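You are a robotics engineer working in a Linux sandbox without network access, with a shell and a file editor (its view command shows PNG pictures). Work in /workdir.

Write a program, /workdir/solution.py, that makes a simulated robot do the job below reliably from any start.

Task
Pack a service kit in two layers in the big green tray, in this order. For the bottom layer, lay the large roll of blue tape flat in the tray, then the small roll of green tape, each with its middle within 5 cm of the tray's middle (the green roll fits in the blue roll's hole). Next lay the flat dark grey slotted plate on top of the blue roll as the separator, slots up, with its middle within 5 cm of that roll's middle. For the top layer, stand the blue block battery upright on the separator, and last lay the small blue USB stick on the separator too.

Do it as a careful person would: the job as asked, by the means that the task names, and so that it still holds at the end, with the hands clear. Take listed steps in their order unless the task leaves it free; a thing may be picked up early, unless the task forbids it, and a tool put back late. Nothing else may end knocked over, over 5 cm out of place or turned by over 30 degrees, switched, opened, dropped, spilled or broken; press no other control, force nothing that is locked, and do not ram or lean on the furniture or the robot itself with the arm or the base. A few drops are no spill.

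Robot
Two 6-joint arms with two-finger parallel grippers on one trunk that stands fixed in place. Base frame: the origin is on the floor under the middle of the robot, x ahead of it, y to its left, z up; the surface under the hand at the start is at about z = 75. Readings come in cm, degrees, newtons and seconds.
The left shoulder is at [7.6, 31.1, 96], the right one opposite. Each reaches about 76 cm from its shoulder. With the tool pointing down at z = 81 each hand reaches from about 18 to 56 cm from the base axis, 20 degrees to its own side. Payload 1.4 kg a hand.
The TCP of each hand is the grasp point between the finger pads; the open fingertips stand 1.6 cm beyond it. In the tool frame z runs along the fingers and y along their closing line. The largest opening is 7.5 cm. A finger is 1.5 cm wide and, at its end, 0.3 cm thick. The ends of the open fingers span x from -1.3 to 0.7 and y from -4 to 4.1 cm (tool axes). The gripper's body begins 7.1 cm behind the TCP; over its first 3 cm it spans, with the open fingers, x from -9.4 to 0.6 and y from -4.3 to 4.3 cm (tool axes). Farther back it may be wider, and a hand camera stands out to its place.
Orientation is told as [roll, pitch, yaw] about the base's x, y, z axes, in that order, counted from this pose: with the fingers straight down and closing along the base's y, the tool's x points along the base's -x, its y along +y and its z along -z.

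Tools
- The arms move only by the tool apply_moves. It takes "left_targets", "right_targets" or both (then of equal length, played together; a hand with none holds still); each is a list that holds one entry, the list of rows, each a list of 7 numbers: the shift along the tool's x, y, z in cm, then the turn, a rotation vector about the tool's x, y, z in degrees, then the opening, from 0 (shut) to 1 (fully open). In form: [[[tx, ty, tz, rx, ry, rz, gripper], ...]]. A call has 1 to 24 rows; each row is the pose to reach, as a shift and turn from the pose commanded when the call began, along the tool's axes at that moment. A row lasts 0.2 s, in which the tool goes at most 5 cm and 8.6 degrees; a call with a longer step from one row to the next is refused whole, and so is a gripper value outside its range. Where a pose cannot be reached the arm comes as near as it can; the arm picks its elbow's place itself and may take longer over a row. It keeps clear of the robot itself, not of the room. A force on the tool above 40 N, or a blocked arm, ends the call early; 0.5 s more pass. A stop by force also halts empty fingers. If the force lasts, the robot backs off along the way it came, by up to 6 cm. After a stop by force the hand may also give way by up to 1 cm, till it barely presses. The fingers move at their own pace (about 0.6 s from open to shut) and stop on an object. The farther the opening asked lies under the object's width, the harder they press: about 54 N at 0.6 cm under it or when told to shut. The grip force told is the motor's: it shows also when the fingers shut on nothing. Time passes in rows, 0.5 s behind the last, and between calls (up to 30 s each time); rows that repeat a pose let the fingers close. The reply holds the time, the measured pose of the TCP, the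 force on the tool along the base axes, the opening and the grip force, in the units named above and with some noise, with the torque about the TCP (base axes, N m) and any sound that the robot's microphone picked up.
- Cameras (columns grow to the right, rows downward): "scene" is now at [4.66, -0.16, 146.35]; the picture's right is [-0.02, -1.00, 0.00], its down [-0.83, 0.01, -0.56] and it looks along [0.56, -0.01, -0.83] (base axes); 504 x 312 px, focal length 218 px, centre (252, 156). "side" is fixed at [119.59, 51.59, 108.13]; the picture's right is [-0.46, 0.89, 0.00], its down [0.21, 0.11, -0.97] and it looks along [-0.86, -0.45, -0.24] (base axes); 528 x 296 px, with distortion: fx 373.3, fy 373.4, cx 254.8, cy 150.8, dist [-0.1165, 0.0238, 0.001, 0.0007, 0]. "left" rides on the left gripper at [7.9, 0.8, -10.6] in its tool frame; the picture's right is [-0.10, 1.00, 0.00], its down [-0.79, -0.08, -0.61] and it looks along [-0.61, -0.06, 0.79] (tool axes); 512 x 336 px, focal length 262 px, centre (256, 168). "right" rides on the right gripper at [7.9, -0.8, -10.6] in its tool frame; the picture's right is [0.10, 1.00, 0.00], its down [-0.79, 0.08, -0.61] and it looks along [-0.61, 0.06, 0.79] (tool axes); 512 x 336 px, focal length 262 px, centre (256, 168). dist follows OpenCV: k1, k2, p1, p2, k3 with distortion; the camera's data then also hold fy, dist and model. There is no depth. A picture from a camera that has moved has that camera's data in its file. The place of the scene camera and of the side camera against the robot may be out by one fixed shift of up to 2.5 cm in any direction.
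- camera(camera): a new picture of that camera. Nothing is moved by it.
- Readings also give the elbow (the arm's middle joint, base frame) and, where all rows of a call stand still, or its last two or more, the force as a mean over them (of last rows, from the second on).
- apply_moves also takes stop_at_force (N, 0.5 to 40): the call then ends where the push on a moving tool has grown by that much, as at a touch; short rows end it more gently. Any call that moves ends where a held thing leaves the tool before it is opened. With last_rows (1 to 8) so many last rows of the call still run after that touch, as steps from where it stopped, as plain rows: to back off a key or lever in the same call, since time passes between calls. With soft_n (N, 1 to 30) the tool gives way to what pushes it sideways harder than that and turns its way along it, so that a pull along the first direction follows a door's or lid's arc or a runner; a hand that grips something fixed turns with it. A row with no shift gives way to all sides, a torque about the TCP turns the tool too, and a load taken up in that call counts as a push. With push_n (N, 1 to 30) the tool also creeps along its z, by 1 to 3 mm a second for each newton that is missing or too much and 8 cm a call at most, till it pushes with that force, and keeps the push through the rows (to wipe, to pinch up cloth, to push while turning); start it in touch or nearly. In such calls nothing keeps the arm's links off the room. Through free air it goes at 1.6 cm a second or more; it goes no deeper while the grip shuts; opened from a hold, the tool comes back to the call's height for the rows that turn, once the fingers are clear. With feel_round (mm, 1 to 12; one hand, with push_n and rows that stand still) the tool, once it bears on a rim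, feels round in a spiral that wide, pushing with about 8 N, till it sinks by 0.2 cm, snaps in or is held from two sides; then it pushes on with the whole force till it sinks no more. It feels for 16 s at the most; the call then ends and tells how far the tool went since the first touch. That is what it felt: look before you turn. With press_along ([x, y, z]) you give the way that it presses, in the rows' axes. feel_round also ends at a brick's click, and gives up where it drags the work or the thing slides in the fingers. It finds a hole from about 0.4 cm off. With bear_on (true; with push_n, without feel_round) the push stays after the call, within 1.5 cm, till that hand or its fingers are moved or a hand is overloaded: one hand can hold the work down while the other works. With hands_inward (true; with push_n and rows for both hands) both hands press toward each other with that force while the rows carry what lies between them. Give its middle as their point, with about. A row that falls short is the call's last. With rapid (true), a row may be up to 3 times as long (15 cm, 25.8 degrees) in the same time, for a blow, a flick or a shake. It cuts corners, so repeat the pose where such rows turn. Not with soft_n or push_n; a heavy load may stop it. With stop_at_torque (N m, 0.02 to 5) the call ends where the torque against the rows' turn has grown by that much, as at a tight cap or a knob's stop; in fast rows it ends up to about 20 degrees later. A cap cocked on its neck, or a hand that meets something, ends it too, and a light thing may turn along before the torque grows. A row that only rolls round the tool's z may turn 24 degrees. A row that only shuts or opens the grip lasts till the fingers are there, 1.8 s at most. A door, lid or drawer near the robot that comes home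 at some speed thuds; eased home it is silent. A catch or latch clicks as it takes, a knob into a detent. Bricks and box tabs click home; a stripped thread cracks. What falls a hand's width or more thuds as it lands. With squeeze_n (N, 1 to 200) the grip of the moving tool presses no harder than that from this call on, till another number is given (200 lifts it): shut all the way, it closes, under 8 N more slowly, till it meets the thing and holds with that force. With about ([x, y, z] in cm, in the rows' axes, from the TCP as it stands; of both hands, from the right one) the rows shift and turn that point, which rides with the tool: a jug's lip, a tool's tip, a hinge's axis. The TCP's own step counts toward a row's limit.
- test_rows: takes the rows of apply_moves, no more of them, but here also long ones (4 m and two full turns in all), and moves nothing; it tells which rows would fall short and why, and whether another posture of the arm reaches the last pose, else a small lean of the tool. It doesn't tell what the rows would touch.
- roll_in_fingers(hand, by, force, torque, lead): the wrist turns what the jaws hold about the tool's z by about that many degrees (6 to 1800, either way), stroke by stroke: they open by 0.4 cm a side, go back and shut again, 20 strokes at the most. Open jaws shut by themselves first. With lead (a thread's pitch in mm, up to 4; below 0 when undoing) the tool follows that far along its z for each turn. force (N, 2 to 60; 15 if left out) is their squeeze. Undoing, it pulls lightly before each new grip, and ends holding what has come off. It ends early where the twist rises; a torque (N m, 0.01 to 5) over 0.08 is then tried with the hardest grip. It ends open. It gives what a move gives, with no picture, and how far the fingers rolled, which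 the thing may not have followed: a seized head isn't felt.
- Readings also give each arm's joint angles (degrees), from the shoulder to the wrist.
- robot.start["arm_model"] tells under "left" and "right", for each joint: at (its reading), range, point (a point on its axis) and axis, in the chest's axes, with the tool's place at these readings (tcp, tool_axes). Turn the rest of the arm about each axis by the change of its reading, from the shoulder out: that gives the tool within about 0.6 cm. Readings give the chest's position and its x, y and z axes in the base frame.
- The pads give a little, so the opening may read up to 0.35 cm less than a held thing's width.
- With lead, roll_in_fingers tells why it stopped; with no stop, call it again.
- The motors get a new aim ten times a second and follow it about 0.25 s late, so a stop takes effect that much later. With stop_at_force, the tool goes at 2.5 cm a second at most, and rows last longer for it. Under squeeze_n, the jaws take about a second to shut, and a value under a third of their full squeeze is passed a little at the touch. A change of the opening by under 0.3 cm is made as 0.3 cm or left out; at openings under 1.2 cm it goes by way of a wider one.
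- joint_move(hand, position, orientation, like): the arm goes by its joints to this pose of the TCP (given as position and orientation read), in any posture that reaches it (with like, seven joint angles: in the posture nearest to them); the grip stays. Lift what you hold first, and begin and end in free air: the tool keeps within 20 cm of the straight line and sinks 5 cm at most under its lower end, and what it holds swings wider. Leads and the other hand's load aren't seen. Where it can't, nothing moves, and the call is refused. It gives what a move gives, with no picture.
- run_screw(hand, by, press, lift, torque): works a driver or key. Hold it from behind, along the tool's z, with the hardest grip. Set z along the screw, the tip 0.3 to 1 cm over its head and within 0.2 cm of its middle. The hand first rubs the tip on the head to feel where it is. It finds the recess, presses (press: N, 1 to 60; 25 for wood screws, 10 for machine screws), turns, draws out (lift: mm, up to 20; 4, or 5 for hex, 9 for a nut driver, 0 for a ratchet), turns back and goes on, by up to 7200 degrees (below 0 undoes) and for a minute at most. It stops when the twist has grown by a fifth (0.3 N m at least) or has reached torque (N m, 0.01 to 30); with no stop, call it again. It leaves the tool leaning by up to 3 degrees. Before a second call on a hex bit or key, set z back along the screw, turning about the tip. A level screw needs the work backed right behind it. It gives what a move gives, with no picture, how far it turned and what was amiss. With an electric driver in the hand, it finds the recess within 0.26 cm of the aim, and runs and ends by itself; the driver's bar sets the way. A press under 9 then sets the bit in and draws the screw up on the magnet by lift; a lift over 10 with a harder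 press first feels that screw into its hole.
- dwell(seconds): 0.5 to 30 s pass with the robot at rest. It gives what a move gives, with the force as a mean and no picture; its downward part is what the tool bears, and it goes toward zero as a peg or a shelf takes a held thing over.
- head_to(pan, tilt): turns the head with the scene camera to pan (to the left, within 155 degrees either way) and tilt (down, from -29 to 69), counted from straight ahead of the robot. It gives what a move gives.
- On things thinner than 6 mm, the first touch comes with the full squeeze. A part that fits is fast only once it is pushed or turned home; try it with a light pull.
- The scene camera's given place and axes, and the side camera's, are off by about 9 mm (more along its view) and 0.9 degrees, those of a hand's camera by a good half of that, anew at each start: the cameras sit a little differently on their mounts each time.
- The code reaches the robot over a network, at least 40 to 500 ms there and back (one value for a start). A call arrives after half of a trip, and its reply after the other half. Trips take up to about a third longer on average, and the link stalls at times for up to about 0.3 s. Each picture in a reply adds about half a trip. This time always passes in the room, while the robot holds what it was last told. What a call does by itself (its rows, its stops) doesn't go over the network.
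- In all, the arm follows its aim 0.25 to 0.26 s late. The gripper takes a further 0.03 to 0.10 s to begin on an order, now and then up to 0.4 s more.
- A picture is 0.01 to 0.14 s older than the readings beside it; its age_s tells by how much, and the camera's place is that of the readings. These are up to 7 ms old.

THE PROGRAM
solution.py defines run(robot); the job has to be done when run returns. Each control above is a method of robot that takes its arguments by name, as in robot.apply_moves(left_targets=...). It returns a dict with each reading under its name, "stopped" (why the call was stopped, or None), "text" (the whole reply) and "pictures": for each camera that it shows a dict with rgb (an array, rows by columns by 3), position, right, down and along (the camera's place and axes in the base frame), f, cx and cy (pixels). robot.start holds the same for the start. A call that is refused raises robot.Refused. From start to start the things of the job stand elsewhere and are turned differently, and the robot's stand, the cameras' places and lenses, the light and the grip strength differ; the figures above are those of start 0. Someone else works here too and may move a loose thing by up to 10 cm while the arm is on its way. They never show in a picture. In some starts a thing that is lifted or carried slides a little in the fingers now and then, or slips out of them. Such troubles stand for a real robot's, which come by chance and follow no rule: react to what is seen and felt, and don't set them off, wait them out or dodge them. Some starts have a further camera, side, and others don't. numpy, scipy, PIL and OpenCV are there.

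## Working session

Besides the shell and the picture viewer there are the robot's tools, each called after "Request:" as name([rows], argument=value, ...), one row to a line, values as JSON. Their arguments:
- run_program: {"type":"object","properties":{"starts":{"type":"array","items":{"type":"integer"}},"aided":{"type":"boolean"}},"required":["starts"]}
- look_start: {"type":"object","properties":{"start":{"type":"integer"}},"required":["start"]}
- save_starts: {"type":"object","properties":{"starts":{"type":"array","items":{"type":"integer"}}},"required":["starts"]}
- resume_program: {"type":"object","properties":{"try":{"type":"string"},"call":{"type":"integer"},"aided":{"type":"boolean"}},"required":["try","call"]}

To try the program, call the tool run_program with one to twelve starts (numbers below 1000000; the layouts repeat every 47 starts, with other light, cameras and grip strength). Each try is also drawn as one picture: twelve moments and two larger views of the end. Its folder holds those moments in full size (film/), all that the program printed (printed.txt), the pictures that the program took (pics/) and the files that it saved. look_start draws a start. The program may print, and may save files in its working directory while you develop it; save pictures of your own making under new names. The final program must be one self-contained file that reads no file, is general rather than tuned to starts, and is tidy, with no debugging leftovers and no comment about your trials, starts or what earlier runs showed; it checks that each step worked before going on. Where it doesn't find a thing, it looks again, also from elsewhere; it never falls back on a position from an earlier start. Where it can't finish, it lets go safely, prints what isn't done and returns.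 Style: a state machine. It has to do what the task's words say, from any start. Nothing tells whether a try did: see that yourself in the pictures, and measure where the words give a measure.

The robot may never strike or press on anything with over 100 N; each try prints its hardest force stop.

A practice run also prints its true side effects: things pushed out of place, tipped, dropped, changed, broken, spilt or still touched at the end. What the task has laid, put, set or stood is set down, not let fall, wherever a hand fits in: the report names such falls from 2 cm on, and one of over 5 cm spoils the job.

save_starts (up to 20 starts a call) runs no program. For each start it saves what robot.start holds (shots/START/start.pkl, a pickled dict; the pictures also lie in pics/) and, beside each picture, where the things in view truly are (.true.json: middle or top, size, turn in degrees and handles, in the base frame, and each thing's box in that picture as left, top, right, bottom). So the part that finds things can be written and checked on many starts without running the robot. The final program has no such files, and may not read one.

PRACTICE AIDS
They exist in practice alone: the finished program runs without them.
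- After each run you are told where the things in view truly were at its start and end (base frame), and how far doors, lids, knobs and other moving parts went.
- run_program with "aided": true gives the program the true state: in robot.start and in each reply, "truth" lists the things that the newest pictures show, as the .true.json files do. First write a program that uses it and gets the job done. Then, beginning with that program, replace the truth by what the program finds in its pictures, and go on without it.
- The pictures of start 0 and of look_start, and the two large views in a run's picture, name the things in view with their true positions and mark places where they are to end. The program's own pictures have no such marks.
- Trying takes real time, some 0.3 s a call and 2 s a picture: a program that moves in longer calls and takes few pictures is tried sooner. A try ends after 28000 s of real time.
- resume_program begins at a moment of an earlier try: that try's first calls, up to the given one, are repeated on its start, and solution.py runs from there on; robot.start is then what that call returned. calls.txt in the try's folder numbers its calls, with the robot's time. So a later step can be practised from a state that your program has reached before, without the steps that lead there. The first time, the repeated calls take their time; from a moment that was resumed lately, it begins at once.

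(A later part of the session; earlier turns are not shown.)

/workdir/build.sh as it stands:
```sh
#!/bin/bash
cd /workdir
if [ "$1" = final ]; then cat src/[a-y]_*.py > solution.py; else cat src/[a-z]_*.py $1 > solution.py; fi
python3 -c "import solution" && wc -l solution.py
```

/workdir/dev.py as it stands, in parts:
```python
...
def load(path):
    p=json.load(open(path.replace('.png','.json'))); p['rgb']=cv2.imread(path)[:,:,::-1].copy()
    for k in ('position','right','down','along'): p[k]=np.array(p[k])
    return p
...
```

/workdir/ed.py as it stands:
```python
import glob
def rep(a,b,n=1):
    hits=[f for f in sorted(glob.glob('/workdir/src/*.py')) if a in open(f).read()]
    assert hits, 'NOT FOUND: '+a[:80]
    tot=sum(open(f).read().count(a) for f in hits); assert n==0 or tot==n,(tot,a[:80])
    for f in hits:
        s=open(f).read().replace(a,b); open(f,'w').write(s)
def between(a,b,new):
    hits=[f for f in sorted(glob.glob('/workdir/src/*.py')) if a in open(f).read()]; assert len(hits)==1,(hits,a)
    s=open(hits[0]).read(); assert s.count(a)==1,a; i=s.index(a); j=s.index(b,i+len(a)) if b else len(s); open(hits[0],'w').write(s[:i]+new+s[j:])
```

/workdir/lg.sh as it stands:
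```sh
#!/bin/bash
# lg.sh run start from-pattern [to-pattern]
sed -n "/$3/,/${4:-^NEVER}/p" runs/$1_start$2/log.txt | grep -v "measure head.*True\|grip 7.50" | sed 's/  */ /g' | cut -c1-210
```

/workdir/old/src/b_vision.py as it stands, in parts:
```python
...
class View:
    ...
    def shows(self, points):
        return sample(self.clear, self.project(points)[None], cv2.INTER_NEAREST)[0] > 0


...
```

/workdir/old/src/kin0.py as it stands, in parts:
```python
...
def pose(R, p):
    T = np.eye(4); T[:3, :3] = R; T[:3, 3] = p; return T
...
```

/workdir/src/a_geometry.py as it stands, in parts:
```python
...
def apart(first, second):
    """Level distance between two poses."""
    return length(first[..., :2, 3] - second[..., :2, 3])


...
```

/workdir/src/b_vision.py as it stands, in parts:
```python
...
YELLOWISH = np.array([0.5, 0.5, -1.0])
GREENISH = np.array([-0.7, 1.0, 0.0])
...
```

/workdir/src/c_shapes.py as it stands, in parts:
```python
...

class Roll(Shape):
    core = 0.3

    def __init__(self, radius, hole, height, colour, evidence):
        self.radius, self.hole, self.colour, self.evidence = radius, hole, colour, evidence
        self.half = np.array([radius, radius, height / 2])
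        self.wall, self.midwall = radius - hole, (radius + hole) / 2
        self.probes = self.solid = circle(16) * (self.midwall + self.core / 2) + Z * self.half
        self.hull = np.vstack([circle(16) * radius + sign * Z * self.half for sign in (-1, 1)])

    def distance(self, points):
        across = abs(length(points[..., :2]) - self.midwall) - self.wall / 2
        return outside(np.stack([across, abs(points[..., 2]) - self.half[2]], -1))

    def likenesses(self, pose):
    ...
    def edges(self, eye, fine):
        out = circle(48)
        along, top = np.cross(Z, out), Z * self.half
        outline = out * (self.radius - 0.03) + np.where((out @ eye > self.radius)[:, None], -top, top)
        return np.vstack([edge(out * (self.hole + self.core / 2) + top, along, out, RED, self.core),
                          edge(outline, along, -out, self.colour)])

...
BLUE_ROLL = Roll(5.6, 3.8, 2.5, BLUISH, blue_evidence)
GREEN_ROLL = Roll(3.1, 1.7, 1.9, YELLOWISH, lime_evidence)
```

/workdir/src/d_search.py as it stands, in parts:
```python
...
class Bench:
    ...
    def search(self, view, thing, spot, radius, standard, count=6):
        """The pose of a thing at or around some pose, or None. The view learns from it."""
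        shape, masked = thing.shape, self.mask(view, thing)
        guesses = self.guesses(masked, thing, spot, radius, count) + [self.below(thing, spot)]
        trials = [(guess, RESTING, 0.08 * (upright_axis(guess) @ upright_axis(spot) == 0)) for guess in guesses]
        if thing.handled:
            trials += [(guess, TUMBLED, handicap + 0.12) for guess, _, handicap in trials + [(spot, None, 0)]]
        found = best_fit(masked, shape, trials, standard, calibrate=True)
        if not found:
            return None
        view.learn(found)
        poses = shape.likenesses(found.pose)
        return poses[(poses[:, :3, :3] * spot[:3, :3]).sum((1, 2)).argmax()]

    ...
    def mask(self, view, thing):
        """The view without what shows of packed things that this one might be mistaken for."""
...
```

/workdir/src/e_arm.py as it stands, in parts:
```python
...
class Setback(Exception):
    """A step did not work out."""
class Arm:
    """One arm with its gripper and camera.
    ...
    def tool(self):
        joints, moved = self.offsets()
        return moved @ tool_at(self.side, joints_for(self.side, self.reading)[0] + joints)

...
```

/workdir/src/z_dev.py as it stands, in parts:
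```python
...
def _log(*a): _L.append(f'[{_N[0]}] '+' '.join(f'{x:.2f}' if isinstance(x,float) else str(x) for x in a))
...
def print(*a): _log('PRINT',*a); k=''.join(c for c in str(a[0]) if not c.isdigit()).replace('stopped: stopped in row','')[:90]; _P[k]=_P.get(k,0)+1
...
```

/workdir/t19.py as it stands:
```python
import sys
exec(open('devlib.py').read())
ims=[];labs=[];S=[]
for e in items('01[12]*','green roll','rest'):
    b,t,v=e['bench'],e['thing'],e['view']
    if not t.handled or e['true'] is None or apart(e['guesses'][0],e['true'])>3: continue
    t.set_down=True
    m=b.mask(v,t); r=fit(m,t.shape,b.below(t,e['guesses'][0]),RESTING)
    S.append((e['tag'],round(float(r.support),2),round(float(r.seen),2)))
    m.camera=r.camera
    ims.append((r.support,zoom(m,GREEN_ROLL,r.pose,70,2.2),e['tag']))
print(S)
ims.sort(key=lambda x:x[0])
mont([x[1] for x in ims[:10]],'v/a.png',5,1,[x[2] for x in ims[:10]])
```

View /workdir/v/a.png

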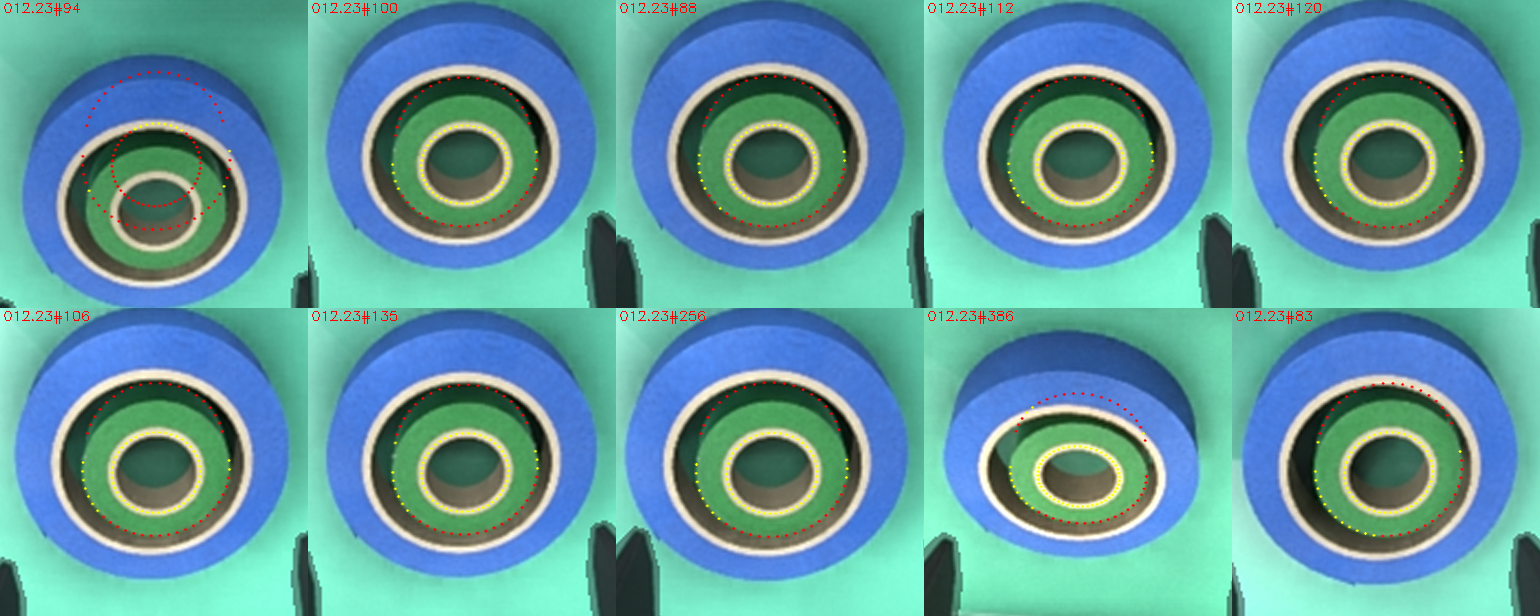

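```bash
cd /workdir && python3 - <<'EOF'
from ed import *
rep('''class Roll(Shape):
    core = 0.3

    def __init__(self, radius, hole, height, colour, evidence):
        self.radius, self.hole, self.colour, self.evidence = radius, hole, colour, evidence
''','''class Roll(Shape):
    """A roll of tape on a pale core. Of one that is sunk in another only the top shows."""
    core = 0.3

    def __init__(self, radius, hole, height, colour, evidence, sunk=False):
        self.radius, self.hole, self.colour, self.evidence, self.sunk = radius, hole, colour, evidence, sunk
''')
rep('''        outline = out * (self.radius - 0.03) + np.where((out @ eye > self.radius)[:, None], -top, top)
''','''        side_shows = (out @ eye > self.radius) & (not self.sunk)
        outline = out * (self.radius - 0.03) + np.where(side_shows[:, None], -top, top)
''')
rep('''GREEN_ROLL = Roll(3.1, 1.7, 1.9, YELLOWISH, lime_evidence)
''','''GREEN_ROLL = Roll(3.1, 1.7, 1.9, YELLOWISH, lime_evidence)
SUNK_GREEN_ROLL = Roll(3.1, 1.7, 1.9, GREENISH, lime_evidence, sunk=True)
''')
rep('''        shape, masked = thing.shape, self.mask(view, thing)
''','''        sunk = thing == self.green and self.blue.packed and apart(spot, self.blue.pose) < 3
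        shape, masked = SUNK_GREEN_ROLL if sunk else thing.shape, self.mask(view, thing)
''')
EOF
sed -i 's/fit(m,t.shape,/fit(m,SUNK_GREEN_ROLL,/; s/zoom(m,GREEN_ROLL/zoom(m,SUNK_GREEN_ROLL/' t19.py && sed -i 's/S.append((e\[.tag.\],round(float(r.support),2),round(float(r.seen),2)))/p=b.search(v,t,e["guesses"][0],e["radius"],LENIENT); S.append((round(float(r.support),2),None if p is None else round(float(length((p-e["true"])[:3,3])),1)))/' t19.py && python3 t19.py; ./lg.sh 012 24 "CARRY slotted" "PLAN battery" | head -50;  ./lg.sh 012 29 "GRASP blue" "PLAN green" | head -40
```

```text
[(1.0, 0.2), (0.96, 0.2), (1.0, 0.5), (1.0, 0.1), (0.99, 0.1), (1.0, 0.3), (1.0, 0.2), (0.94, 0.3), (1.0, 0.5), (1.0, 0.2), (1.0, 0.1), (1.0, 0.2), (1.0, 0.1), (1.0, 0.2), (1.0, 0.3), (1.0, 0.2), (1.0, 0.2), (0.99, 0.1), (1.0, 0.4), (0.24, 0.4), (1.0, 0.2), (1.0, 0.3), (1.0, 0.1), (1.0, 0.4), (1.0, 0.2), (1.0, 0.4), (1.0, 0.4), (1.0, 0.5), (1.0, 0.4), (1.0, 0.3), (0.99, 0.1), (1.0, 0.2), (1.0, 0.3), (1.0, 0.2), (1.0, 0.1)]
[106] CARRY slotted plate
[109] SET_DOWN slotted plate
[111] heldfit 0.97/0.8/0.56/0 d [ 0.33 -0.32 0.13 -0.04 -0.03 -0.4 ] [40.92 0.13 81.19] yaw 36 tilt 1 ERR [-0.38 0.43 0.39] yaw 179 truetilt 1
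[112] STOP stopped in row 4 (right hand): the held thing left the tool; the commanded pose is now the measured one [26.18, 42.3, 100.26] [40.76, 0.76, 81.51] 7.49 0.00
[112] PRINT slotted plate, set_down: the right arm: stopped in row 4 (right hand): the held thing left the tool; the commanded pose is now the measured one
[112] RECOVER slotted plate
[113] SURVEY slotted plate
[116] measure head blue roll False none [40.84 0.13 76.65]
[116] measure head green roll False none [40.52 -0.01 76.35]
[116] INSPECT slotted plate
[120] measure hand slotted plate True 1.00/0.9/0.87/4 [41.62 -0.09 78.4 ] yaw 38 tilt 0 ERR [0.12 0.51 0. ] yaw -179 truetilt 0
[120] PLAN slotted plate
[120] plan right cost 3.36 lean 0.00 w 4.80 open 6.70 skew 0.00 q [40.6 61.19 53.33 63.1 90.52 4.45] [41.26 59.72 56.16 61.74 90.52 6.61] place [0. 0. 1.75]
[120] GRASP slotted plate
[124] confirm slotted plate True 0.99/0.8/0.69/1 [41.48 -0.04 78.4 ] yaw 38 tilt 0 ERR [-0.02 0.56 0. ] yaw -179 truetilt 0
[125] settle [-0.16 -0.03 -0.12]
[126] settle [-0.04 0.01 -0.04]
[129] touch [-0.31 0.14 -0.06 -0.03 -0.07 0.05]
[130] grip 0.00 4.80
[130] CARRY slotted plate
[133] SET_DOWN slotted plate
[135] heldfit 0.97/0.8/0.58/0 d [ 0.45 -0.49 -0.12 -0.01 -0.01 -0.02] [40.86 0.09 80.88] yaw 36 tilt 0 ERR [-0.04 0.39 0.08] yaw -179 truetilt 0
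[137] settle [-0.01 -0.05 -0.05]
[139] heldfit 0.97/0.8/0.59/0 d [-0. 0.02 0.03 0.01 0.01 -0. ] [40.87 0.2 79.65] yaw 36 tilt 0 ERR [-0.03 0.5 0.05] yaw -179 truetilt 0
[143] settle [-0.08 -0.04 0.02]
[149] touch [ 0.2 -0.4 -0.02 0.01 0.08 0.03]
[150] grip 6.40 6.40
[151] VERIFY slotted plate
[156] measure hand slotted plate True 1.00/0.9/0.89/0 [41.27 -0.02 78.4 ] yaw 36 tilt 0 ERR [0.37 0.28 0. ] yaw -179 truetilt 0
[156] SURVEY slotted plate
[159] measure head blue roll False none [40.84 0.13 76.65]
[159] measure head green roll False none [40.52 -0.01 76.35]
[159] INSPECT battery
[162] measure hand battery False none [ 67.36 -38.44 77.4 ]
[162] INSPECT battery
[165] measure hand battery False none [ 77.9 -24.18 77.4 ]
[165] INSPECT battery
[168] measure hand battery True 0.98/1.0/0.86/0 [ 57.56 -25.81 77.4 ] yaw 151 tilt 0 ERR [0.16 0.09 0. ] yaw -180 truetilt 0
[168] PLAN battery
[7] GRASP blue roll
[11] confirm blue roll True 0.99/0.8/0.81/1 [56.42 34.59 76.25] yaw 0 tilt 0 ERR [ 0.32 -0.21 0.05] yaw 20 truetilt 0
[12] settle [ 0.01 -0.02 0.11]
[13] settle [ 0.05 -0.04 0.08]
[14] grip 0.00 1.82
[14] CARRY blue roll
[15] STOP stopped in row 7 (left hand): the held thing left the tool; the commanded pose is now the measured one [55.66, 30.02, 84.16] [26.03, -41.97, 99.83] 0.00 7.49
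[15] PRINT blue roll, carry: the left arm: stopped in row 7 (left hand): the held thing left the tool; the commanded pose is now the measured one
[15] RECOVER blue roll
[16] SURVEY blue roll
[19] INSPECT blue roll
[23] measure hand blue roll True 1.00/1.0/0.99/0 [55.19 34.25 76.25] yaw -0 tilt 0 ERR [ 0.19 -0.25 0.05] yaw 17 truetilt 0
[23] PLAN blue roll
[23] plan left cost 0.07 lean 15.00 w 1.80 open 4.40 skew 0.00 q [-9.56 51.92 76.25 35.66 93.35 2.88] [32.15 53.29 72.64 37.83 91.97 -2.26] place [-1.34 -0.63 -1.85]
[23] GRASP blue roll
[27] confirm blue roll True 1.00/0.8/0.82/1 [55.01 34.71 76.25] yaw 0 tilt 0 ERR [0.01 0.21 0.05] yaw 17 truetilt 0
[28] settle [0.07 0.08 0.25]
[30] settle [-0.07 -0.08 -0.02]
[31] grip 0.00 1.85
[31] CARRY blue roll
[34] SET_DOWN blue roll
[36] heldfit 1.00/0.7/0.78/0 d [-0.24 0.05 -0.01 0.05 0.06 0.01] [45.6 0.84 79.94] yaw -47 tilt 0 ERR [-0.4 -0.16 0.34] yaw 16 truetilt 1
[41] settle [0.01 0.02 0.01]
[43] heldfit 1.00/0.7/0.79/0 d [ 0.02 0.03 -0.01 0. 0. 0. ] [45.43 0.72 77.85] yaw -47 tilt 0 ERR [-0.37 -0.18 0.35] yaw 16 truetilt 1
[45] settle [-0.05 0.01 -0.03]
[49] touch [-0.35 -0.41 -0.13 0.1 -0.08 0.36]
[50] grip 3.45 3.46
[51] VERIFY blue roll
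[56] measure hand blue roll True 1.00/1.0/0.99/0 [45.43 0.17 77.07] yaw -47 tilt 2 ERR [-0.47 -0.63 0.47] yaw 16 truetilt 0
[56] SURVEY blue roll
[58] INSPECT green roll
[61] measure hand green roll True 1.00/1.0/0.90/0 [35.55 31.62 75.95] yaw -0 tilt 0 ERR [-0.05 -0.18 0.05] yaw 83 truetilt 0
[61] PLAN green roll
```

```bash
cd /workdir && cat > exp3.py <<'EOF'

# ---- EXPERIMENT: let things go in mid-carry
_DROP={}
_WHICH=['battery','USB stick']
_follow=Arm.follow
def _follow2(s,aims,**o):
    j=_J[0]
    if j is not None and j.held is not None and s is j.arm and j.thing.name in _WHICH:
        rng=np.random.default_rng(int(abs(j.bench.tray.pose[0,3])*1000)+len(j.thing.name))
        d=_DROP.setdefault(j.thing.name,[int(rng.choice([0,1,1,1,1,2,3])),rng.uniform(.25,1)])
        d[0]-=1
        if d[0]==-1:
            k=max(1,int(len(aims)*d[1]))
            _follow(s,aims[:k]); s.opening=min(s.width+.9,7.5); _follow(s,[s.aim]*3); s.opening=0; _follow(s,[s.aim]*3)
            _log('DROPPED at',s.tool[:3,3]); raise Setback('DROP')
    _follow(s,aims,**o)
Arm.follow=_follow2
EOF
./build.sh exp3.py
```

```text
1614 solution.py
```

Request:
run_program(starts=[34,35,47,48,54,55,56,57], aided=true)

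```text
start 34: the program ran to its end; ended at 866 s after 491 calls; force stops 0; side effects: none; picture: runs/013_start34/film.png
truly, at the start (base frame, cm): masking tape middle [56.1, 41.8, 76.2], turned -116.0 degrees; pass crate top [45.1, 11.0, 75.4], turned 20.0 degrees; insulating tape middle [33.6, 42.7, 75.9], turned 125.0 degrees; memory tray middle [38.8, -31.0, 75.5], turned -155.0 degrees; block battery middle [53.4, -20.9, 77.4], turned -87.0 degrees; usb stick middle [63.9, -13.9, 75.4], turned -133.0 degrees; pass tray middle [45.1, 11.0, 78.5], turned 20.0 degrees; bench brush middle [60.0, -33.0, 76.7], turned -90.0 degrees
truly, at the end (base frame, cm): masking tape middle [43.4, 8.9, 76.6], turned -156.0 degrees; pass crate top [45.1, 11.0, 75.4], turned 20.0 degrees; insulating tape middle [43.2, 8.9, 76.3], turned 69.0 degrees; memory tray middle [43.6, 8.0, 78.4], turned -148.0 degrees; block battery middle [44.4, 10.9, 81.3], turned -109.0 degrees; usb stick middle [40.8, 7.2, 79.4], turned 143.0 degrees; bench brush middle [60.0, -33.0, 76.7], turned -90.0 degrees; lot book middle [60.5, -47.0, 75.3], turned -90.0 degrees; pass tray middle [45.1, 11.0, 78.5], turned 20.0 degrees
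1x slotted plate, verify: it is not seen to lie as it should | 1x battery, carry: DROP | 1x battery, grasp: the right hand is held up | 1x battery, grasp: the fingers did not get hold of it | 1x USB stick, carry: DROP | 2x battery, set_down: the left hand is held up | 1x battery, set_down: the left arm: it does not follow its aim | 1x battery, carry: the left arm: it does not follow its aim

start 35: the program ran to its end; ended at 3070 s after 1500 calls; force stops 0; side effects: block battery tipped; block battery was let fall 5 cm into its place; picture: runs/013_start35/film.png
truly, at the start (base frame, cm): masking tape middle [55.1, 39.3, 76.2], turned -168.0 degrees; pass crate top [51.1, 6.8, 75.4], turned 2.0 degrees; insulating tape middle [41.1, 43.5, 75.9], turned 150.0 degrees; memory tray middle [38.0, -36.4, 75.5], turned 136.0 degrees; block battery middle [51.6, -16.5, 77.4], turned 150.0 degrees; usb stick middle [63.5, -18.7, 75.4], turned 108.0 degrees; pass tray middle [51.1, 6.8, 78.5], turned 2.0 degrees; bench brush middle [60.0, -38.0, 76.7], turned -90.0 degrees
truly, at the end (base frame, cm): masking tape middle [50.1, 5.3, 76.6], turned 147.0 degrees; pass crate top [51.1, 6.8, 75.4], turned 2.0 degrees; insulating tape middle [49.3, 5.4, 76.3], turned 96.0 degrees; memory tray middle [49.7, 5.1, 78.4], turned 61.0 degrees; block battery middle [52.9, 6.6, 81.3], turned 64.0 degrees; usb stick middle [46.6, 7.8, 79.4], turned 128.0 degrees; bench brush middle [60.0, -38.0, 76.7], turned -90.0 degrees; lot book middle [60.5, -52.0, 75.3], turned -90.0 degrees
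truly, parts that move: parts scale tare button slides from 0 (shut) to 2 (open) mm: -0 at the start, -0 to -0 on the way, -0 at the end
1x slotted plate, grasp: it is no longer where it was | 1x battery, carry: DROP | 1x battery, set_down: it does not come to rest at the height of its place | 1x battery, set_down: the right arm: it does not follow its aim | 1x battery, carry: the right arm: it does not follow its aim | 1x USB stick, carry: DROP | 4x battery, grasp: it is no longer where it was | 1x battery, grasp: the fingers did not get hold of it | 4x blue roll, inspect: it is not to be found | 1x Not done: the blue roll is not packed. | 1x Not done: the battery is not packed.

start 47: the program ran to its end; ended at 476 s after 288 calls; force stops 0; side effects: none; picture: runs/013_start47/film.png
truly, at the start (base frame, cm): masking tape middle [52.3, 47.5, 76.2], turned -169.0 degrees; pass crate top [45.0, 14.5, 75.4], turned 84.0 degrees; insulating tape middle [40.3, 42.5, 75.9], turned -85.0 degrees; memory tray middle [37.6, -22.4, 75.5], turned 97.0 degrees; block battery middle [52.6, -27.1, 77.4], turned 144.0 degrees; usb stick middle [65.0, -21.8, 75.4], turned 137.0 degrees; pass tray middle [45.0, 14.5, 78.5], turned 84.0 degrees; bench brush middle [60.0, -33.0, 76.7], turned -90.0 degrees
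truly, at the end (base frame, cm): masking tape middle [43.5, 12.8, 76.6], turned 140.0 degrees; pass crate top [45.0, 14.5, 75.4], turned 84.0 degrees; insulating tape middle [43.2, 12.6, 76.3], turned -135.0 degrees; memory tray middle [44.1, 12.2, 78.4], turned -145.0 degrees; block battery middle [45.7, 15.3, 81.3], turned -175.0 degrees; usb stick middle [42.4, 9.8, 79.4], turned -77.0 degrees; pass tray middle [45.0, 14.5, 78.5], turned 84.0 degrees; bench brush middle [60.0, -33.0, 76.7], turned -90.0 degrees; lot book middle [60.5, -47.0, 75.3], turned -90.0 degrees
truly, parts that move: parts scale tare button slides from 0 (shut) to 2 (open) mm: -0 at the start, -0 to -0 on the way, -0 at the end
1x slotted plate, grasp: it is no longer where it was | 1x battery, carry: DROP | 1x USB stick, carry: DROP | 1x USB stick, grasp: it is no longer where it was

start 48: the program ran to its end; ended at 457 s after 312 calls; force stops 0; side effects: none; picture: runs/013_start48/film.png
truly, at the start (base frame, cm): masking tape middle [54.4, 27.2, 76.2], turned 92.0 degrees; pass crate top [48.5, -1.9, 75.4], turned -95.0 degrees; insulating tape middle [40.3, 29.0, 75.9], turned 29.0 degrees; memory tray middle [38.4, -44.3, 75.5], turned -177.0 degrees; block battery middle [63.2, -35.1, 77.4], turned -131.0 degrees; usb stick middle [69.3, -27.9, 75.4], turned -118.0 degrees; pass tray middle [48.5, -1.9, 78.5], turned -95.0 degrees; bench brush middle [60.0, -43.0, 76.7], turned -90.0 degrees
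truly, at the end (base frame, cm): masking tape middle [47.7, -2.4, 76.6], turned 71.0 degrees; pass crate top [48.5, -1.9, 75.4], turned -95.0 degrees; insulating tape middle [47.5, -2.5, 76.3], turned -154.0 degrees; memory tray middle [48.1, -3.0, 78.4], turned -147.0 degrees; block battery middle [49.9, 0.3, 81.3], turned -58.0 degrees; usb stick middle [45.3, -3.8, 79.4], turned 147.0 degrees; bench brush middle [60.0, -43.0, 76.7], turned -90.0 degrees; lot book middle [60.5, -57.0, 75.3], turned -90.0 degrees
truly, parts that move: parts scale tare button slides from 0 (shut) to 2 (open) mm: -0 at the start, -0 to -0 on the way, -0 at the end
1x green roll, carry: the left arm: stopped in row  (left hand): the held thing left the tool | 1x green roll, grasp: it is no longer where it was | 1x battery, carry: DROP | 1x USB stick, carry: DROP

start 54: the program ran to its end; ended at 808 s after 417 calls; force stops 0; side effects: usb stick was dropped, not set down; usb stick was let fall 6 cm into its place; picture: runs/013_start54/film.png
truly, at the start (base frame, cm): masking tape middle [52.0, 32.2, 76.2], turned -136.0 degrees; pass crate top [45.8, 0.6, 75.4], turned 179.0 degrees; insulating tape middle [33.2, 24.4, 75.9], turned -38.0 degrees; memory tray middle [38.4, -36.7, 75.5], turned 135.0 degrees; block battery middle [56.4, -23.0, 77.4], turned -100.0 degrees; usb stick middle [59.9, -22.6, 75.4], turned -88.0 degrees; pass tray middle [45.8, 0.6, 78.5], turned 179.0 degrees; bench brush middle [60.0, -43.0, 76.7], turned -90.0 degrees
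truly, at the end (base frame, cm): masking tape middle [45.3, 1.5, 76.6], turned 179.0 degrees; pass crate top [45.8, 0.6, 75.4], turned 179.0 degrees; insulating tape middle [45.6, 0.8, 76.3], turned -70.0 degrees; memory tray middle [47.0, 0.1, 78.4], turned -156.0 degrees; block battery middle [47.5, 2.5, 81.3], turned -65.0 degrees; usb stick middle [50.3, -6.9, 79.4], turned -79.0 degrees; bench brush middle [60.0, -43.0, 76.7], turned -90.0 degrees
1x battery, carry: DROP | 1x battery, grasp: the right hand is held up | 2x battery, set_down: the right hand is held up | 2x battery, carry: the right arm does not reach there | 1x battery, recover: the right arm: it does not follow its aim | 1x battery, set_down: the right arm does not reach there | 1x USB stick, carry: DROP | 14x USB stick, plan: there is no way to get at it | 1x Not done: the USB stick is not packed.

start 55: the program ran to its end; ended at 942 s after 486 calls; force stops 0; side effects: usb stick was dropped, not set down; block battery was dropped, not set down; block battery was let fall 5 cm into its place; usb stick was let fall 9 cm into its place; picture: runs/013_start55/film.png
truly, at the start (base frame, cm): masking tape middle [59.1, 33.4, 76.2], turned -179.0 degrees; pass crate top [57.2, 7.2, 75.4], turned -1.0 degrees; insulating tape middle [36.4, 29.7, 75.9], turned 51.0 degrees; memory tray middle [48.3, -27.8, 75.5], turned -108.0 degrees; block battery middle [51.4, -13.2, 77.4], turned -94.0 degrees; usb stick middle [65.2, -22.3, 75.4], turned -95.0 degrees; pass tray middle [57.2, 7.2, 78.5], turned -1.0 degrees; bench brush middle [65.0, -33.0, 76.7], turned -90.0 degrees
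truly, at the end (base frame, cm): masking tape middle [55.6, 5.4, 76.6], turned 165.0 degrees; pass crate top [57.2, 7.1, 75.4], turned -1.0 degrees; insulating tape middle [55.9, 5.8, 76.3], turned 20.0 degrees; memory tray middle [55.7, 5.4, 78.4], turned -127.0 degrees; block battery middle [56.1, 8.8, 81.3], turned 143.0 degrees; usb stick middle [55.1, -6.4, 76.3], turned -168.0 degrees
1x slotted plate, carry: the right arm: stopped in row  (right hand): the held thing left the | 1x battery, carry: DROP | 1x USB stick, carry: DROP | 1x USB stick, grasp: it is no longer where it was | 1x USB stick, grasp: the right hand is held up | 10x USB stick, plan: there is no way to get at it | 2x USB stick, tug: it is no longer where it was | 1x Not done: the USB stick is not packed.

start 56: the program ran to its end; ended at 386 s after 260 calls; force stops 0; side effects: none; picture: runs/013_start56/film.png
truly, at the start (base frame, cm): masking tape middle [65.4, 29.5, 76.2], turned -84.0 degrees; pass crate top [44.0, -1.3, 75.4], turned 163.0 degrees; insulating tape middle [41.4, 29.7, 75.9], turned 135.0 degrees; memory tray middle [37.8, -40.1, 75.5], turned -159.0 degrees; block battery middle [52.5, -28.0, 77.4], turned 138.0 degrees; usb stick middle [70.5, -28.0, 75.4], turned -121.0 degrees; pass tray middle [44.0, -1.3, 78.5], turned 163.0 degrees; bench brush middle [60.0, -43.0, 76.7], turned -90.0 degrees
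truly, at the end (base frame, cm): masking tape middle [46.5, -0.6, 76.6], turned -131.0 degrees; pass crate top [44.0, -1.3, 75.4], turned 163.0 degrees; insulating tape middle [46.2, -0.8, 76.3], turned 104.0 degrees; memory tray middle [47.0, -1.0, 78.4], turned -135.0 degrees; block battery middle [48.0, 2.5, 81.3], turned -135.0 degrees; usb stick middle [44.6, -2.4, 79.4], turned 157.0 degrees; bench brush middle [60.0, -43.0, 76.7], turned -90.0 degrees; lot book middle [60.5, -57.0, 75.3], turned -90.0 degrees
truly, parts that move: parts scale tare button slides from 0 (shut) to 2 (open) mm: -0 at the start, -0 to -0 on the way, -0 at the end
1x battery, set_down: DROP | 1x USB stick, carry: DROP

start 57: the program ran to its end; ended at 632 s after 293 calls; force stops 0; side effects: usb stick was dropped, not set down; usb stick was let fall 7 cm into its place; picture: runs/013_start57/film.png
truly, at the start (base frame, cm): masking tape middle [53.0, 44.4, 76.2], turned 49.0 degrees; pass crate top [46.5, 1.9, 75.4], turned 169.0 degrees; insulating tape middle [39.6, 26.9, 75.9], turned -68.0 degrees; memory tray middle [46.2, -30.8, 75.5], turned -179.0 degrees; block battery middle [55.1, -25.6, 77.4], turned -64.0 degrees; usb stick middle [63.3, -25.5, 75.4], turned 119.0 degrees; pass tray middle [46.5, 1.9, 78.5], turned 169.0 degrees; bench brush middle [60.0, -38.0, 76.7], turned -90.0 degrees
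truly, at the end (base frame, cm): masking tape middle [45.0, 1.3, 76.6], turned -8.0 degrees; pass crate top [46.5, 1.9, 75.4], turned 169.0 degrees; insulating tape middle [44.7, 1.1, 76.3], turned -94.0 degrees; memory tray middle [45.8, 0.7, 78.4], turned -140.0 degrees; block battery middle [47.1, 4.0, 81.3], turned -49.0 degrees; usb stick middle [48.0, -2.2, 79.4], turned 151.0 degrees; bench brush middle [60.0, -38.0, 76.7], turned -90.0 degrees; lot book middle [60.5, -52.0, 75.3], turned -90.0 degrees
truly, parts that move: parts scale tare button slides from 0 (shut) to 2 (open) mm: -0 at the start, -0 to -0 on the way, -0 at the end
1x green roll, grasp: it is no longer where it was | 1x battery, carry: DROP | 1x USB stick, carry: DROP | 14x USB stick, plan: there is no way to get at it | 1x Not done: the USB stick is not packed.
```

```bash
cd /workdir && ./lg.sh 013 35 "DROPPED" "INSPECT blue" | grep -v "settle\|SURVEY\|RECOVER\|head .* roll False" | head -70
```

```text
[154] DROPPED at [50.92 5.21 88.38]
[154] PRINT battery, carry: DROP
[158] INSPECT battery
[162] measure hand battery True 1.00/1.0/1.00/1 [47.31 5.26 79.75] yaw -120 tilt 90 ERR [ 0.31 0.16 -0.05] yaw 0 truetilt 90
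[162] PLAN battery
[162] plan right cost 6.74 lean 35.00 w 2.60 open 6.14 skew 12.00 q [ 46.05 58.92 56.8 47.9 120.66 58.91] [ 54.22 73.42 49.97 46.82 143.96 -103.12] place [-0. -1.75 2.9 ]
[162] GRASP battery
[166] confirm battery True 1.00/1.0/0.93/1 [46.88 5.43 79.75] yaw -121 tilt 90 ERR [-0.12 0.33 -0.05] yaw -1 truetilt 90
[169] grip 0.00 2.55
[169] CARRY battery
[173] SET_DOWN battery
[175] heldfit 1.00/0.4/0.76/0 d [ 0.35 0.65 -0.06 0.1 0.01 -0.11] [51.64 4.48 84.33] yaw 62 tilt 2 ERR [-0.16 0.28 -0.07] yaw 1 truetilt 1
[175] measure hand slotted plate True 0.98/0.4/0.38/1 [49.75 5.34 78.4 ] yaw 62 tilt 0 ERR [0.05 0.24 0. ] yaw 180 truetilt 0
[182] heldfit 1.00/0.4/0.79/0 d [ 0.27 0.39 -0.36 0.04 -0.02 -0.12] [51.45 4.56 82.76] yaw 61 tilt 1 ERR [ 0.05 0.26 -0.04] yaw 0 truetilt 1
[182] measure hand slotted plate False none [49.75 5.34 78.4 ]
[195] touch [-0.88 -0.32 0.19 0.04 0.11 1.35]
[195] PRINT battery, set_down: it does not come to rest at the height of its place
[196] CARRY battery
[199] SET_DOWN battery
[201] heldfit 1.00/0.4/0.73/0 d [-0.1 -0.18 -0.23 -0.04 -0.03 0.09] [51.24 4.65 84.82] yaw 62 tilt 0 ERR [0.04 0.05 0.12] yaw -0 truetilt 1
[201] measure hand slotted plate True 0.94/0.4/0.43/0 [49.36 5.12 78.4 ] yaw 63 tilt 0 ERR [0.16 0.12 0. ] yaw 179 truetilt 0
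[208] heldfit 1.00/0.4/0.82/0 d [ 0.22 0.53 0.31 0.01 0.02 -0.02] [50.98 4.47 82.69] yaw 64 tilt 1 ERR [ 0.08 0.07 -0.01] yaw -0 truetilt 1
[208] measure hand slotted plate False none [49.36 5.12 78.4 ]
[221] PRINT battery, set_down: the right arm: it does not follow its aim
[222] CARRY battery
[223] PRINT battery, carry: the right arm: it does not follow its aim
[242] touch [-1.47 0.04 0.03 0.13 0.18 1.55]
[243] grip 4.15 4.15
[248] INSPECT slotted plate
[251] measure hand slotted plate True 0.84/1.0/0.79/2 [51.32 7.96 78.4 ] yaw 90 tilt 0 ERR [ 0.52 0.46 -0. ] yaw -178 truetilt 0
[251] PLAN slotted plate
[251] plan left cost 7.07 lean 5.00 w 4.80 open 6.70 skew 0.00 q [ 28.21 63.3 48.96 64.11 83.59 -60.9 ] [25.99 59.6 56.12 62.83 93. 88.79] place [0. 0. 1.75]
[251] GRASP slotted plate
[255] confirm slotted plate True 0.78/0.8/0.63/4 [50.93 7.35 78.4 ] yaw 89 tilt 0 ERR [ 0.13 -0.15 0. ] yaw -179 truetilt 0
[263] touch [ 0.18 -0. -0.29 0.06 -0.02 0.05]
[264] grip 0.00 4.80
[264] CARRY slotted plate
[268] SET_DOWN slotted plate
[270] heldfit 0.90/0.7/0.54/0 d [ 0.37 -0.42 0.41 0.05 0.06 -0.03] [49.25 5.55 80.29] yaw -118 tilt 1 ERR [0.35 0.05 0.09] yaw -178 truetilt 1
[275] heldfit 0.90/0.7/0.54/0 d [ 0.02 -0.01 -0.02 0. -0. 0. ] [49.8 5.3 79.66] yaw -118 tilt 0 ERR [0.3 0. 0.06] yaw -179 truetilt 0
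[284] touch [-0.17 -0.23 0.09 0.09 0. 0.06]
[285] grip 6.40 6.40
[286] VERIFY slotted plate
[292] measure hand slotted plate True 0.89/0.9/0.80/1 [49.89 5.1 78.4 ] yaw -117 tilt 0 ERR [0.19 0. 0. ] yaw -178 truetilt 0
[294] INSPECT battery
[297] measure hand battery True 1.00/1.0/0.69/0 [53.24 7.52 79.75] yaw 46 tilt 90 ERR [-0.06 -0.18 -0.05] yaw -179 truetilt 90
[300] measure hand battery True 0.97/1.0/0.73/0 [53.42 7.88 79.75] yaw 46 tilt 90 ERR [ 0.12 0.18 -0.05] yaw -179 truetilt 90
[300] PLAN battery
[300] plan left cost 11.91 lean 15.00 w 2.60 open 5.20 skew 0.00 q [ 24.8 58.09 55.55 50.58 84.59 -16.83] [ -1.26 39.48 99.3 40.01 74.41 -89.8 ] place [46. 30. 75.85]
[300] GRASP battery
[304] confirm battery True 1.00/1.0/0.87/0 [53.35 7.79 79.75] yaw 47 tilt 90 ERR [ 0.05 0.09 -0.05] yaw -178 truetilt 90
[307] grip 0.00 2.58
[307] CARRY battery
[310] SET_DOWN battery
[312] heldfit 1.00/0.4/0.37/0 d [-0.42 0.04 0.08 0.01 -0.09 0.07] [46.24 29.95 79.12] yaw 0 tilt 90 ERR [-0.06 0.35 -0.18] yaw -178 truetilt 90
[315] heldfit 1.00/0.5/0.38/0 d [-0.12 0.02 0.43 0.02 0.01 -0.01] [45.99 29.96 77.03] yaw 1 tilt 90 ERR [-0.01 0.36 -0.17] yaw -177 truetilt 90
[324] touch [-0.16 -0.19 -0.22 0.07 0.04 -0.21]
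[325] grip 4.18 4.15
[326] VERIFY battery
[331] measure hand battery True 1.00/1.0/0.71/1 [46.04 29.87 75.85] yaw 0 tilt 90 ERR [-0.06 0.27 -0.05] yaw -178 truetilt 90
[333] INSPECT battery
[336] measure hand battery True 1.00/1.0/0.84/1 [46.25 29.93 75.85] yaw 179 tilt 90 ERR [ 0.15 0.33 -0.05] yaw 1 truetilt 90
[336] PLAN battery
[336] plan left cost 3.70 lean 30.00 w 2.60 open 5.20 skew 0.00 q [-17.18 53.11 88.65 46.8 61.01 71.37] [ 25.85 35.54 123.18 -40.11 88.41 0.99] place [-3. 1.75 2.9 ]
[336] GRASP battery
[340] confirm battery True 1.00/1.0/0.82/0 [45.94 30.05 75.85] yaw 179 tilt 90 ERR [-0.16 0.45 -0.05] yaw 1 truetilt 90
[346] grip 0.00 2.58
[346] CARRY battery
[350] SET_DOWN battery
[352] heldfit none
```

```bash
cd /workdir && ./lg.sh 013 34 "VERIFY slotted" | grep -v "settle\|SURVEY\|RECOVER\|head .* roll False\|INSPECT\|final" | cut -c1-190| head -75
```

```text
[127] VERIFY slotted plate
[132] measure hand slotted plate True 0.93/1.0/0.93/7 [43.82 8.13 78.4 ] yaw 22 tilt 0 ERR [-0.48 0.23 0. ] yaw -178 truetilt 0
[132] PRINT slotted plate, verify: it is not seen to lie as it should
[137] measure hand slotted plate True 0.94/1.0/0.94/1 [43.86 8.17 78.4 ] yaw 22 tilt 0 ERR [-0.44 0.27 0. ] yaw -178 truetilt 0
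[142] measure hand battery True 1.00/1.0/0.81/0 [ 53.11 -20.72 77.4 ] yaw -84 tilt 0 ERR [-0.29 0.18 -0. ] yaw 3 truetilt 0
[142] PLAN battery
[142] plan right cost 1.96 lean 30.00 w 2.60 open 5.20 skew 0.00 q [12.84 40.91 96.76 13.06 96.4 4.93] [45.63 59.84 51.8 39.06 89.76 -6.61] place [3. 1.75 2.9 ]
[142] GRASP battery
[146] confirm battery True 1.00/1.0/0.81/1 [ 53.22 -20.64 77.4 ] yaw -86 tilt 0 ERR [-0.18 0.26 -0. ] yaw 1 truetilt 0
[149] grip 0.00 2.55
[149] CARRY battery
[154] DROPPED at [46.2 10.79 87.91]
[154] PRINT battery, carry: DROP
[163] measure hand battery True 0.94/1.0/0.95/1 [48.47 7.83 80.2 ] yaw -3 tilt 90 ERR [-0.53 0.53 0. ] yaw -117 truetilt 90
[163] PLAN battery
[163] plan right cost 7.54 lean 30.00 w 1.70 open 5.26 skew 12.00 q [ 30.77 67.49 48.44 53.27 64.96 111.66] [ 52.65 46.48 97.26 -19.33 119.09 14.97] place [3. 1.75 2.9 ]
[163] GRASP battery
[168] confirm battery True 1.00/1.0/0.80/0 [48.56 7.67 80.2 ] yaw -78 tilt 90 ERR [-0.44 0.37 0. ] yaw 168 truetilt 90
[174] PRINT battery, grasp: the right hand is held up
[183] measure hand battery True 0.95/1.0/0.71/0 [48.77 7.92 80.2 ] yaw -57 tilt 90 ERR [-0.23 0.52 0. ] yaw -172 truetilt 90
[183] PLAN battery
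[183] plan right cost 9.76 lean 35.00 w 1.70 open 7.30 skew 48.00 q [ 54.06 72.19 41.5 56.27 126.51 -109.98] [ 51.99 47.69 92.54 -10.8 117.09 16.88] place [3. 1.75 2.9 ]
[183] GRASP battery
[188] confirm battery True 1.00/1.0/0.73/0 [48.48 7.95 80.2 ] yaw 39 tilt 90 ERR [-0.52 0.55 0. ] yaw -76 truetilt 90
[196] grip 0.00 4.26
[197] grip 7.30 7.26
[197] PRINT battery, grasp: the fingers did not get hold of it
[206] measure hand battery True 0.95/1.0/0.95/1 [48.68 8.08 80.2 ] yaw -46 tilt 90 ERR [-0.32 0.88 -0. ] yaw -159 truetilt 90
[206] PLAN battery
[206] plan right cost 8.85 lean 55.00 w 1.70 open 5.26 skew 12.00 q [ 32.51 64.47 54.65 34.5 43.18 -57.27] [ 32.97 71.15 44.44 57.81 58.68 101.89] place [1.5 1.75 2.9 ]
[206] GRASP battery
[210] confirm battery True 1.00/0.9/0.83/2 [48.67 7.45 80.2 ] yaw -131 tilt 90 ERR [-0.33 0.25 0. ] yaw 116 truetilt 90
[216] grip 0.00 1.67
[216] CARRY battery
[220] SET_DOWN battery
[222] heldfit 1.00/0.5/0.41/0 d [-0.23 0.76 0.19 0.01 -0.06 0.04] [44.72 10.26 84.95] yaw -68 tilt 0 ERR [-0.48 0.36 0.25] yaw -180 truetilt 1
[222] measure hand slotted plate True 0.95/0.6/0.56/1 [43.75 8.25 78.4 ] yaw 21 tilt 0 ERR [-0.55 0.45 0. ] yaw -179 truetilt 0
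[229] heldfit 1.00/0.5/0.40/0 d [-0.05 0.15 -0.15 -0. -0. -0. ] [44.51 10.5 82.24] yaw -69 tilt 0 ERR [-0.59 0.5 0.34] yaw -179 truetilt 0
[229] measure hand slotted plate True 0.96/0.6/0.51/0 [43.75 8.35 78.4 ] yaw 21 tilt 0 ERR [-0.55 0.55 0. ] yaw -179 truetilt 0
[237] touch [ 0.18 -0.11 0.14 -0.04 0. 0.28]
[238] grip 3.27 3.27
[239] VERIFY battery
[245] measure hand slotted plate True 0.93/0.8/0.70/1 [44. 8.05 78.4 ] yaw 21 tilt 0 ERR [-0.3 0.25 0. ] yaw -179 truetilt 0
[245] measure hand battery True 1.00/1.0/0.95/0 [44.79 10.32 81.3 ] yaw -70 tilt 0 ERR [-0.31 0.32 0. ] yaw 179 truetilt 0
[251] measure hand USB stick True 0.93/1.0/0.89/0 [ 63.58 -13.72 75.45] yaw -133 tilt 0 ERR [-0.32 0.18 0.05] yaw 0 truetilt 0
[251] PLAN USB stick
[251] plan right cost 2.92 lean 35.00 w 1.76 open 4.36 skew 0.00 q [ 13.5 71.39 43.67 35.29 74.14 -30.41] [ 45.3 50.17 75.38 27.89 69.66 -39.12] place [-2.77 2.85 0.95]
[251] GRASP USB stick
[255] confirm USB stick True 0.90/1.0/0.86/0 [ 64.03 -13.41 75.45] yaw -133 tilt 0 ERR [0.13 0.49 0.05] yaw 0 truetilt 0
[262] touch [ 0.09 -0.51 0.38 0.23 0.11 -0.07]
[263] grip 0.00 1.67
[263] CARRY USB stick
[267] DROPPED at [53.5 0.01 87.21]
[267] PRINT USB stick, carry: DROP
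[275] measure hand USB stick True 1.00/1.0/0.87/0 [55.2 7.99 75.85] yaw -156 tilt 0 ERR [0.1 0.79 0.05] yaw 1 truetilt 0
[278] measure hand USB stick True 1.00/1.0/0.97/0 [55.18 7.88 75.85] yaw -156 tilt 0 ERR [0.08 0.68 0.05] yaw 1 truetilt 0
[278] PLAN USB stick
[279] plan left cost 2.27 lean 20.00 w 1.76 open 4.36 skew 0.00 q [ 25.7 68.41 44.77 53.23 106.44 47.83] [ 32.55 33.45 101.81 24.9 86.4 -13.87] place [-2.77 0.65 0.95]
[279] GRASP USB stick
[283] confirm USB stick True 1.00/1.0/0.91/0 [55.48 6.99 75.85] yaw -155 tilt 0 ERR [ 0.38 -0.21 0.05] yaw 2 truetilt 0
[293] touch [-0.3 -0.19 0.07 0.12 -0.02 0.11]
[294] grip 0.00 1.67
[294] CARRY USB stick
[297] SET_DOWN USB stick
[299] heldfit 1.00/0.4/0.80/0 d [ 0.99 0.92 0.92 -0.01 -0.04 -0.07] [41.44 7.66 82.52] yaw 135 tilt 1 ERR [ 0.04 -0.54 -0.08] yaw 3 truetilt 1
[299] measure hand slotted plate True 0.82/0.5/0.36/6 [42.78 7.24 78.4 ] yaw 19 tilt 0 ERR [-0.52 -0.56 0. ] yaw -178 truetilt 0
[304] heldfit 1.00/0.4/0.79/0 d [0.74 0.59 0.81 0.01 0.02 0. ] [39.97 6.84 80.52] yaw 132 tilt 1 ERR [-0.23 -0.66 0.32] yaw 3 truetilt 1
[304] measure hand slotted plate True 0.86/0.5/0.35/0 [42.79 7.42 78.4 ] yaw 19 tilt 0 ERR [-0.51 -0.38 0. ] yaw -178 truetilt 0
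[311] touch [-0.12 -0.09 -0.12 0.09 0.04 0.36]
[312] grip 3.27 3.27
[313] VERIFY USB stick
[318] measure hand slotted plate True 0.92/0.8/0.67/6 [43.16 7.82 78.4 ] yaw 19 tilt 0 ERR [-0.04 0.02 0. ] yaw -178 truetilt 0
[318] measure hand battery True 1.00/0.8/0.79/0 [42.65 13.43 80.2 ] yaw -148 tilt 90 ERR [-0.25 -0.07 0. ] yaw -80 truetilt 90
[318] measure hand USB stick True 1.00/1.0/0.97/0 [40.21 7.61 79.35] yaw 131 tilt 0 ERR [ 0.01 -0.09 -0.05] yaw 3 truetilt 0
[323] measure hand battery True 1.00/1.0/1.00/0 [43.01 13.35 80.2 ] yaw 10 tilt 90 ERR [ 0.11 -0.15 0. ] yaw 78 truetilt 90
```

```bash
cd /workdir && ls runs/013_start35/film | head -20; ls runs/013_start35/pics | head -5; sed -n 170,176p runs/013_start35/calls.txt | cut -c1-150; python3 - <<'EOF'
import pickle
for s in (34,35,54,55):
    rec=pickle.load(open(f'runs/013_start{s}/rec.pkl','rb'))
    print(s,list(rec[0][2]['pictures']))
rec=pickle.load(open('runs/013_start35/rec.pkl','rb'))
for n in list(range(183,196,2))+list(range(209,224,2)):
    r=rec[n][2]; print(n,rec[n][0],r['right_position'],r['right_orientation'],r['right_wrist_force'],r['right_joint angles'])
print(rec[221][2]['text'][:400])
EOF
```

```text
00_0s.png
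01_85s.png
02_206s.png
03_468s.png
04_646s.png
05_878s.png
06_1125s.png
07_1459s.png
08_1757s.png
09_2110s.png
10_2542s.png
11_3070s.png
000_left.json
000_left.png
000_right.json
000_right.png
000_scene.json
170 307.9 s apply_moves
171 313.6 s apply_moves
172 317.2 s apply_moves
173 318.8 s apply_moves
174 320.4 s dwell
175 320.8 s camera
176 323.4 s apply_moves
34 ['scene', 'right', 'left', 'side']
35 ['scene', 'right', 'left', 'side']
54 ['scene', 'right', 'left', 'side']
55 ['scene', 'right', 'left', 'side']
183 apply_moves [50.28, 5.11, 83.43] [-1.7, 56.2, 150.7] [3.3, 6.5, 4.1] [55.0, 70.4, 0.0, 53.3, 45.0, 145.5, -102.6]
185 apply_moves [50.17, 5.05, 83.31] [0.1, 55.6, 152.4] [-2.2, -5.1, 5.1] [55.0, 70.4, 0.0, 53.1, 46.0, 144.9, -102.9]
187 apply_moves [50.24, 4.95, 83.34] [0.2, 55.6, 152.4] [0.2, 1.4, 3.3] [54.9, 70.4, 0.0, 53.1, 46.0, 144.9, -103.0]
189 apply_moves [50.19, 5.02, 83.28] [0.4, 55.6, 152.7] [-1.4, -0.5, 4.9] [54.9, 70.4, 0.0, 53.1, 45.9, 144.9, -103.1]
191 apply_moves [50.17, 5.04, 83.24] [0.4, 55.6, 152.7] [-4.4, -8.1, 8.6] [55.0, 70.5, 0.0, 53.1, 45.9, 144.9, -103.1]
193 apply_moves [50.15, 5.15, 83.32] [1.4, 56.5, 153.7] [-5.5, -11.5, 9.1] [55.2, 71.1, 0.0, 52.1, 46.5, 145.9, -103.2]
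195 apply_moves [50.24, 5.12, 83.33] [1.6, 56.7, 153.8] [-4.4, -4.1, 10.2] [55.1, 71.3, 0.0, 51.9, 46.6, 146.1, -103.3]
209 apply_moves [49.81, 4.86, 83.24] [0.2, 55.7, 154.1] [-3.6, -5.6, 6.2] [55.1, 67.4, 0.0, 59.6, 40.4, 144.7, -105.4]
211 apply_moves [49.8, 4.87, 83.29] [0.3, 56.0, 154.2] [-1.8, 0.2, 4.5] [55.2, 67.4, 0.0, 59.7, 40.3, 145.1, -105.5]
213 apply_moves [49.8, 4.82, 83.31] [0.1, 56.2, 153.9] [-2.9, -4.5, 6.4] [55.2, 67.6, 0.0, 59.4, 40.5, 145.3, -105.2]
215 apply_moves [49.8, 4.85, 83.35] [0.5, 56.6, 154.2] [-1.6, 2.8, 5.0] [55.3, 67.8, 0.0, 59.0, 40.8, 145.7, -105.2]
217 apply_moves [49.84, 4.85, 83.33] [0.4, 57.1, 154.0] [-6.9, -7.4, 9.6] [55.3, 68.0, 0.0, 59.0, 40.4, 146.2, -105.2]
219 apply_moves [49.91, 4.88, 83.38] [-0.1, 57.6, 153.5] [-4.0, -1.2, 8.0] [55.3, 68.2, 0.0, 58.9, 40.0, 146.7, -105.2]
221 apply_moves [49.96, 4.88, 83.42] [-0.8, 58.1, 152.8] [-3.6, -0.9, 9.5] [55.3, 68.3, 0.0, 59.1, 39.4, 147.1, -105.2]
223 apply_moves [49.63, 3.86, 84.1] [7.0, 55.6, 159.2] [-0.2, 2.0, -1.5] [54.8, 66.6, 0.0, 59.0, 45.5, 145.5, -105.4]
time: 380.0
left_position: [26.18, 42.36, 100.27]
left_orientation: [-1.0, -1.4, 25.9]
left_wrist_force: [0.3, 0.4, -0.4]
left_moment: [0.01, -0.04, 0.0]
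left_grip_width: 7.5
left_gripper_force: 0.0
left_joint angles: [-31.3, 0.7, 0.0, 98.5, 79.5, 88.9, -5.4]
left_elbow: [7.99, 31.21, 122.41]
right_position: [49.96, 4.88, 83.42]
right_orientation: [-0.8, 58.1, 152.8]
right_wrist_force: [-3.6, -0.9
```

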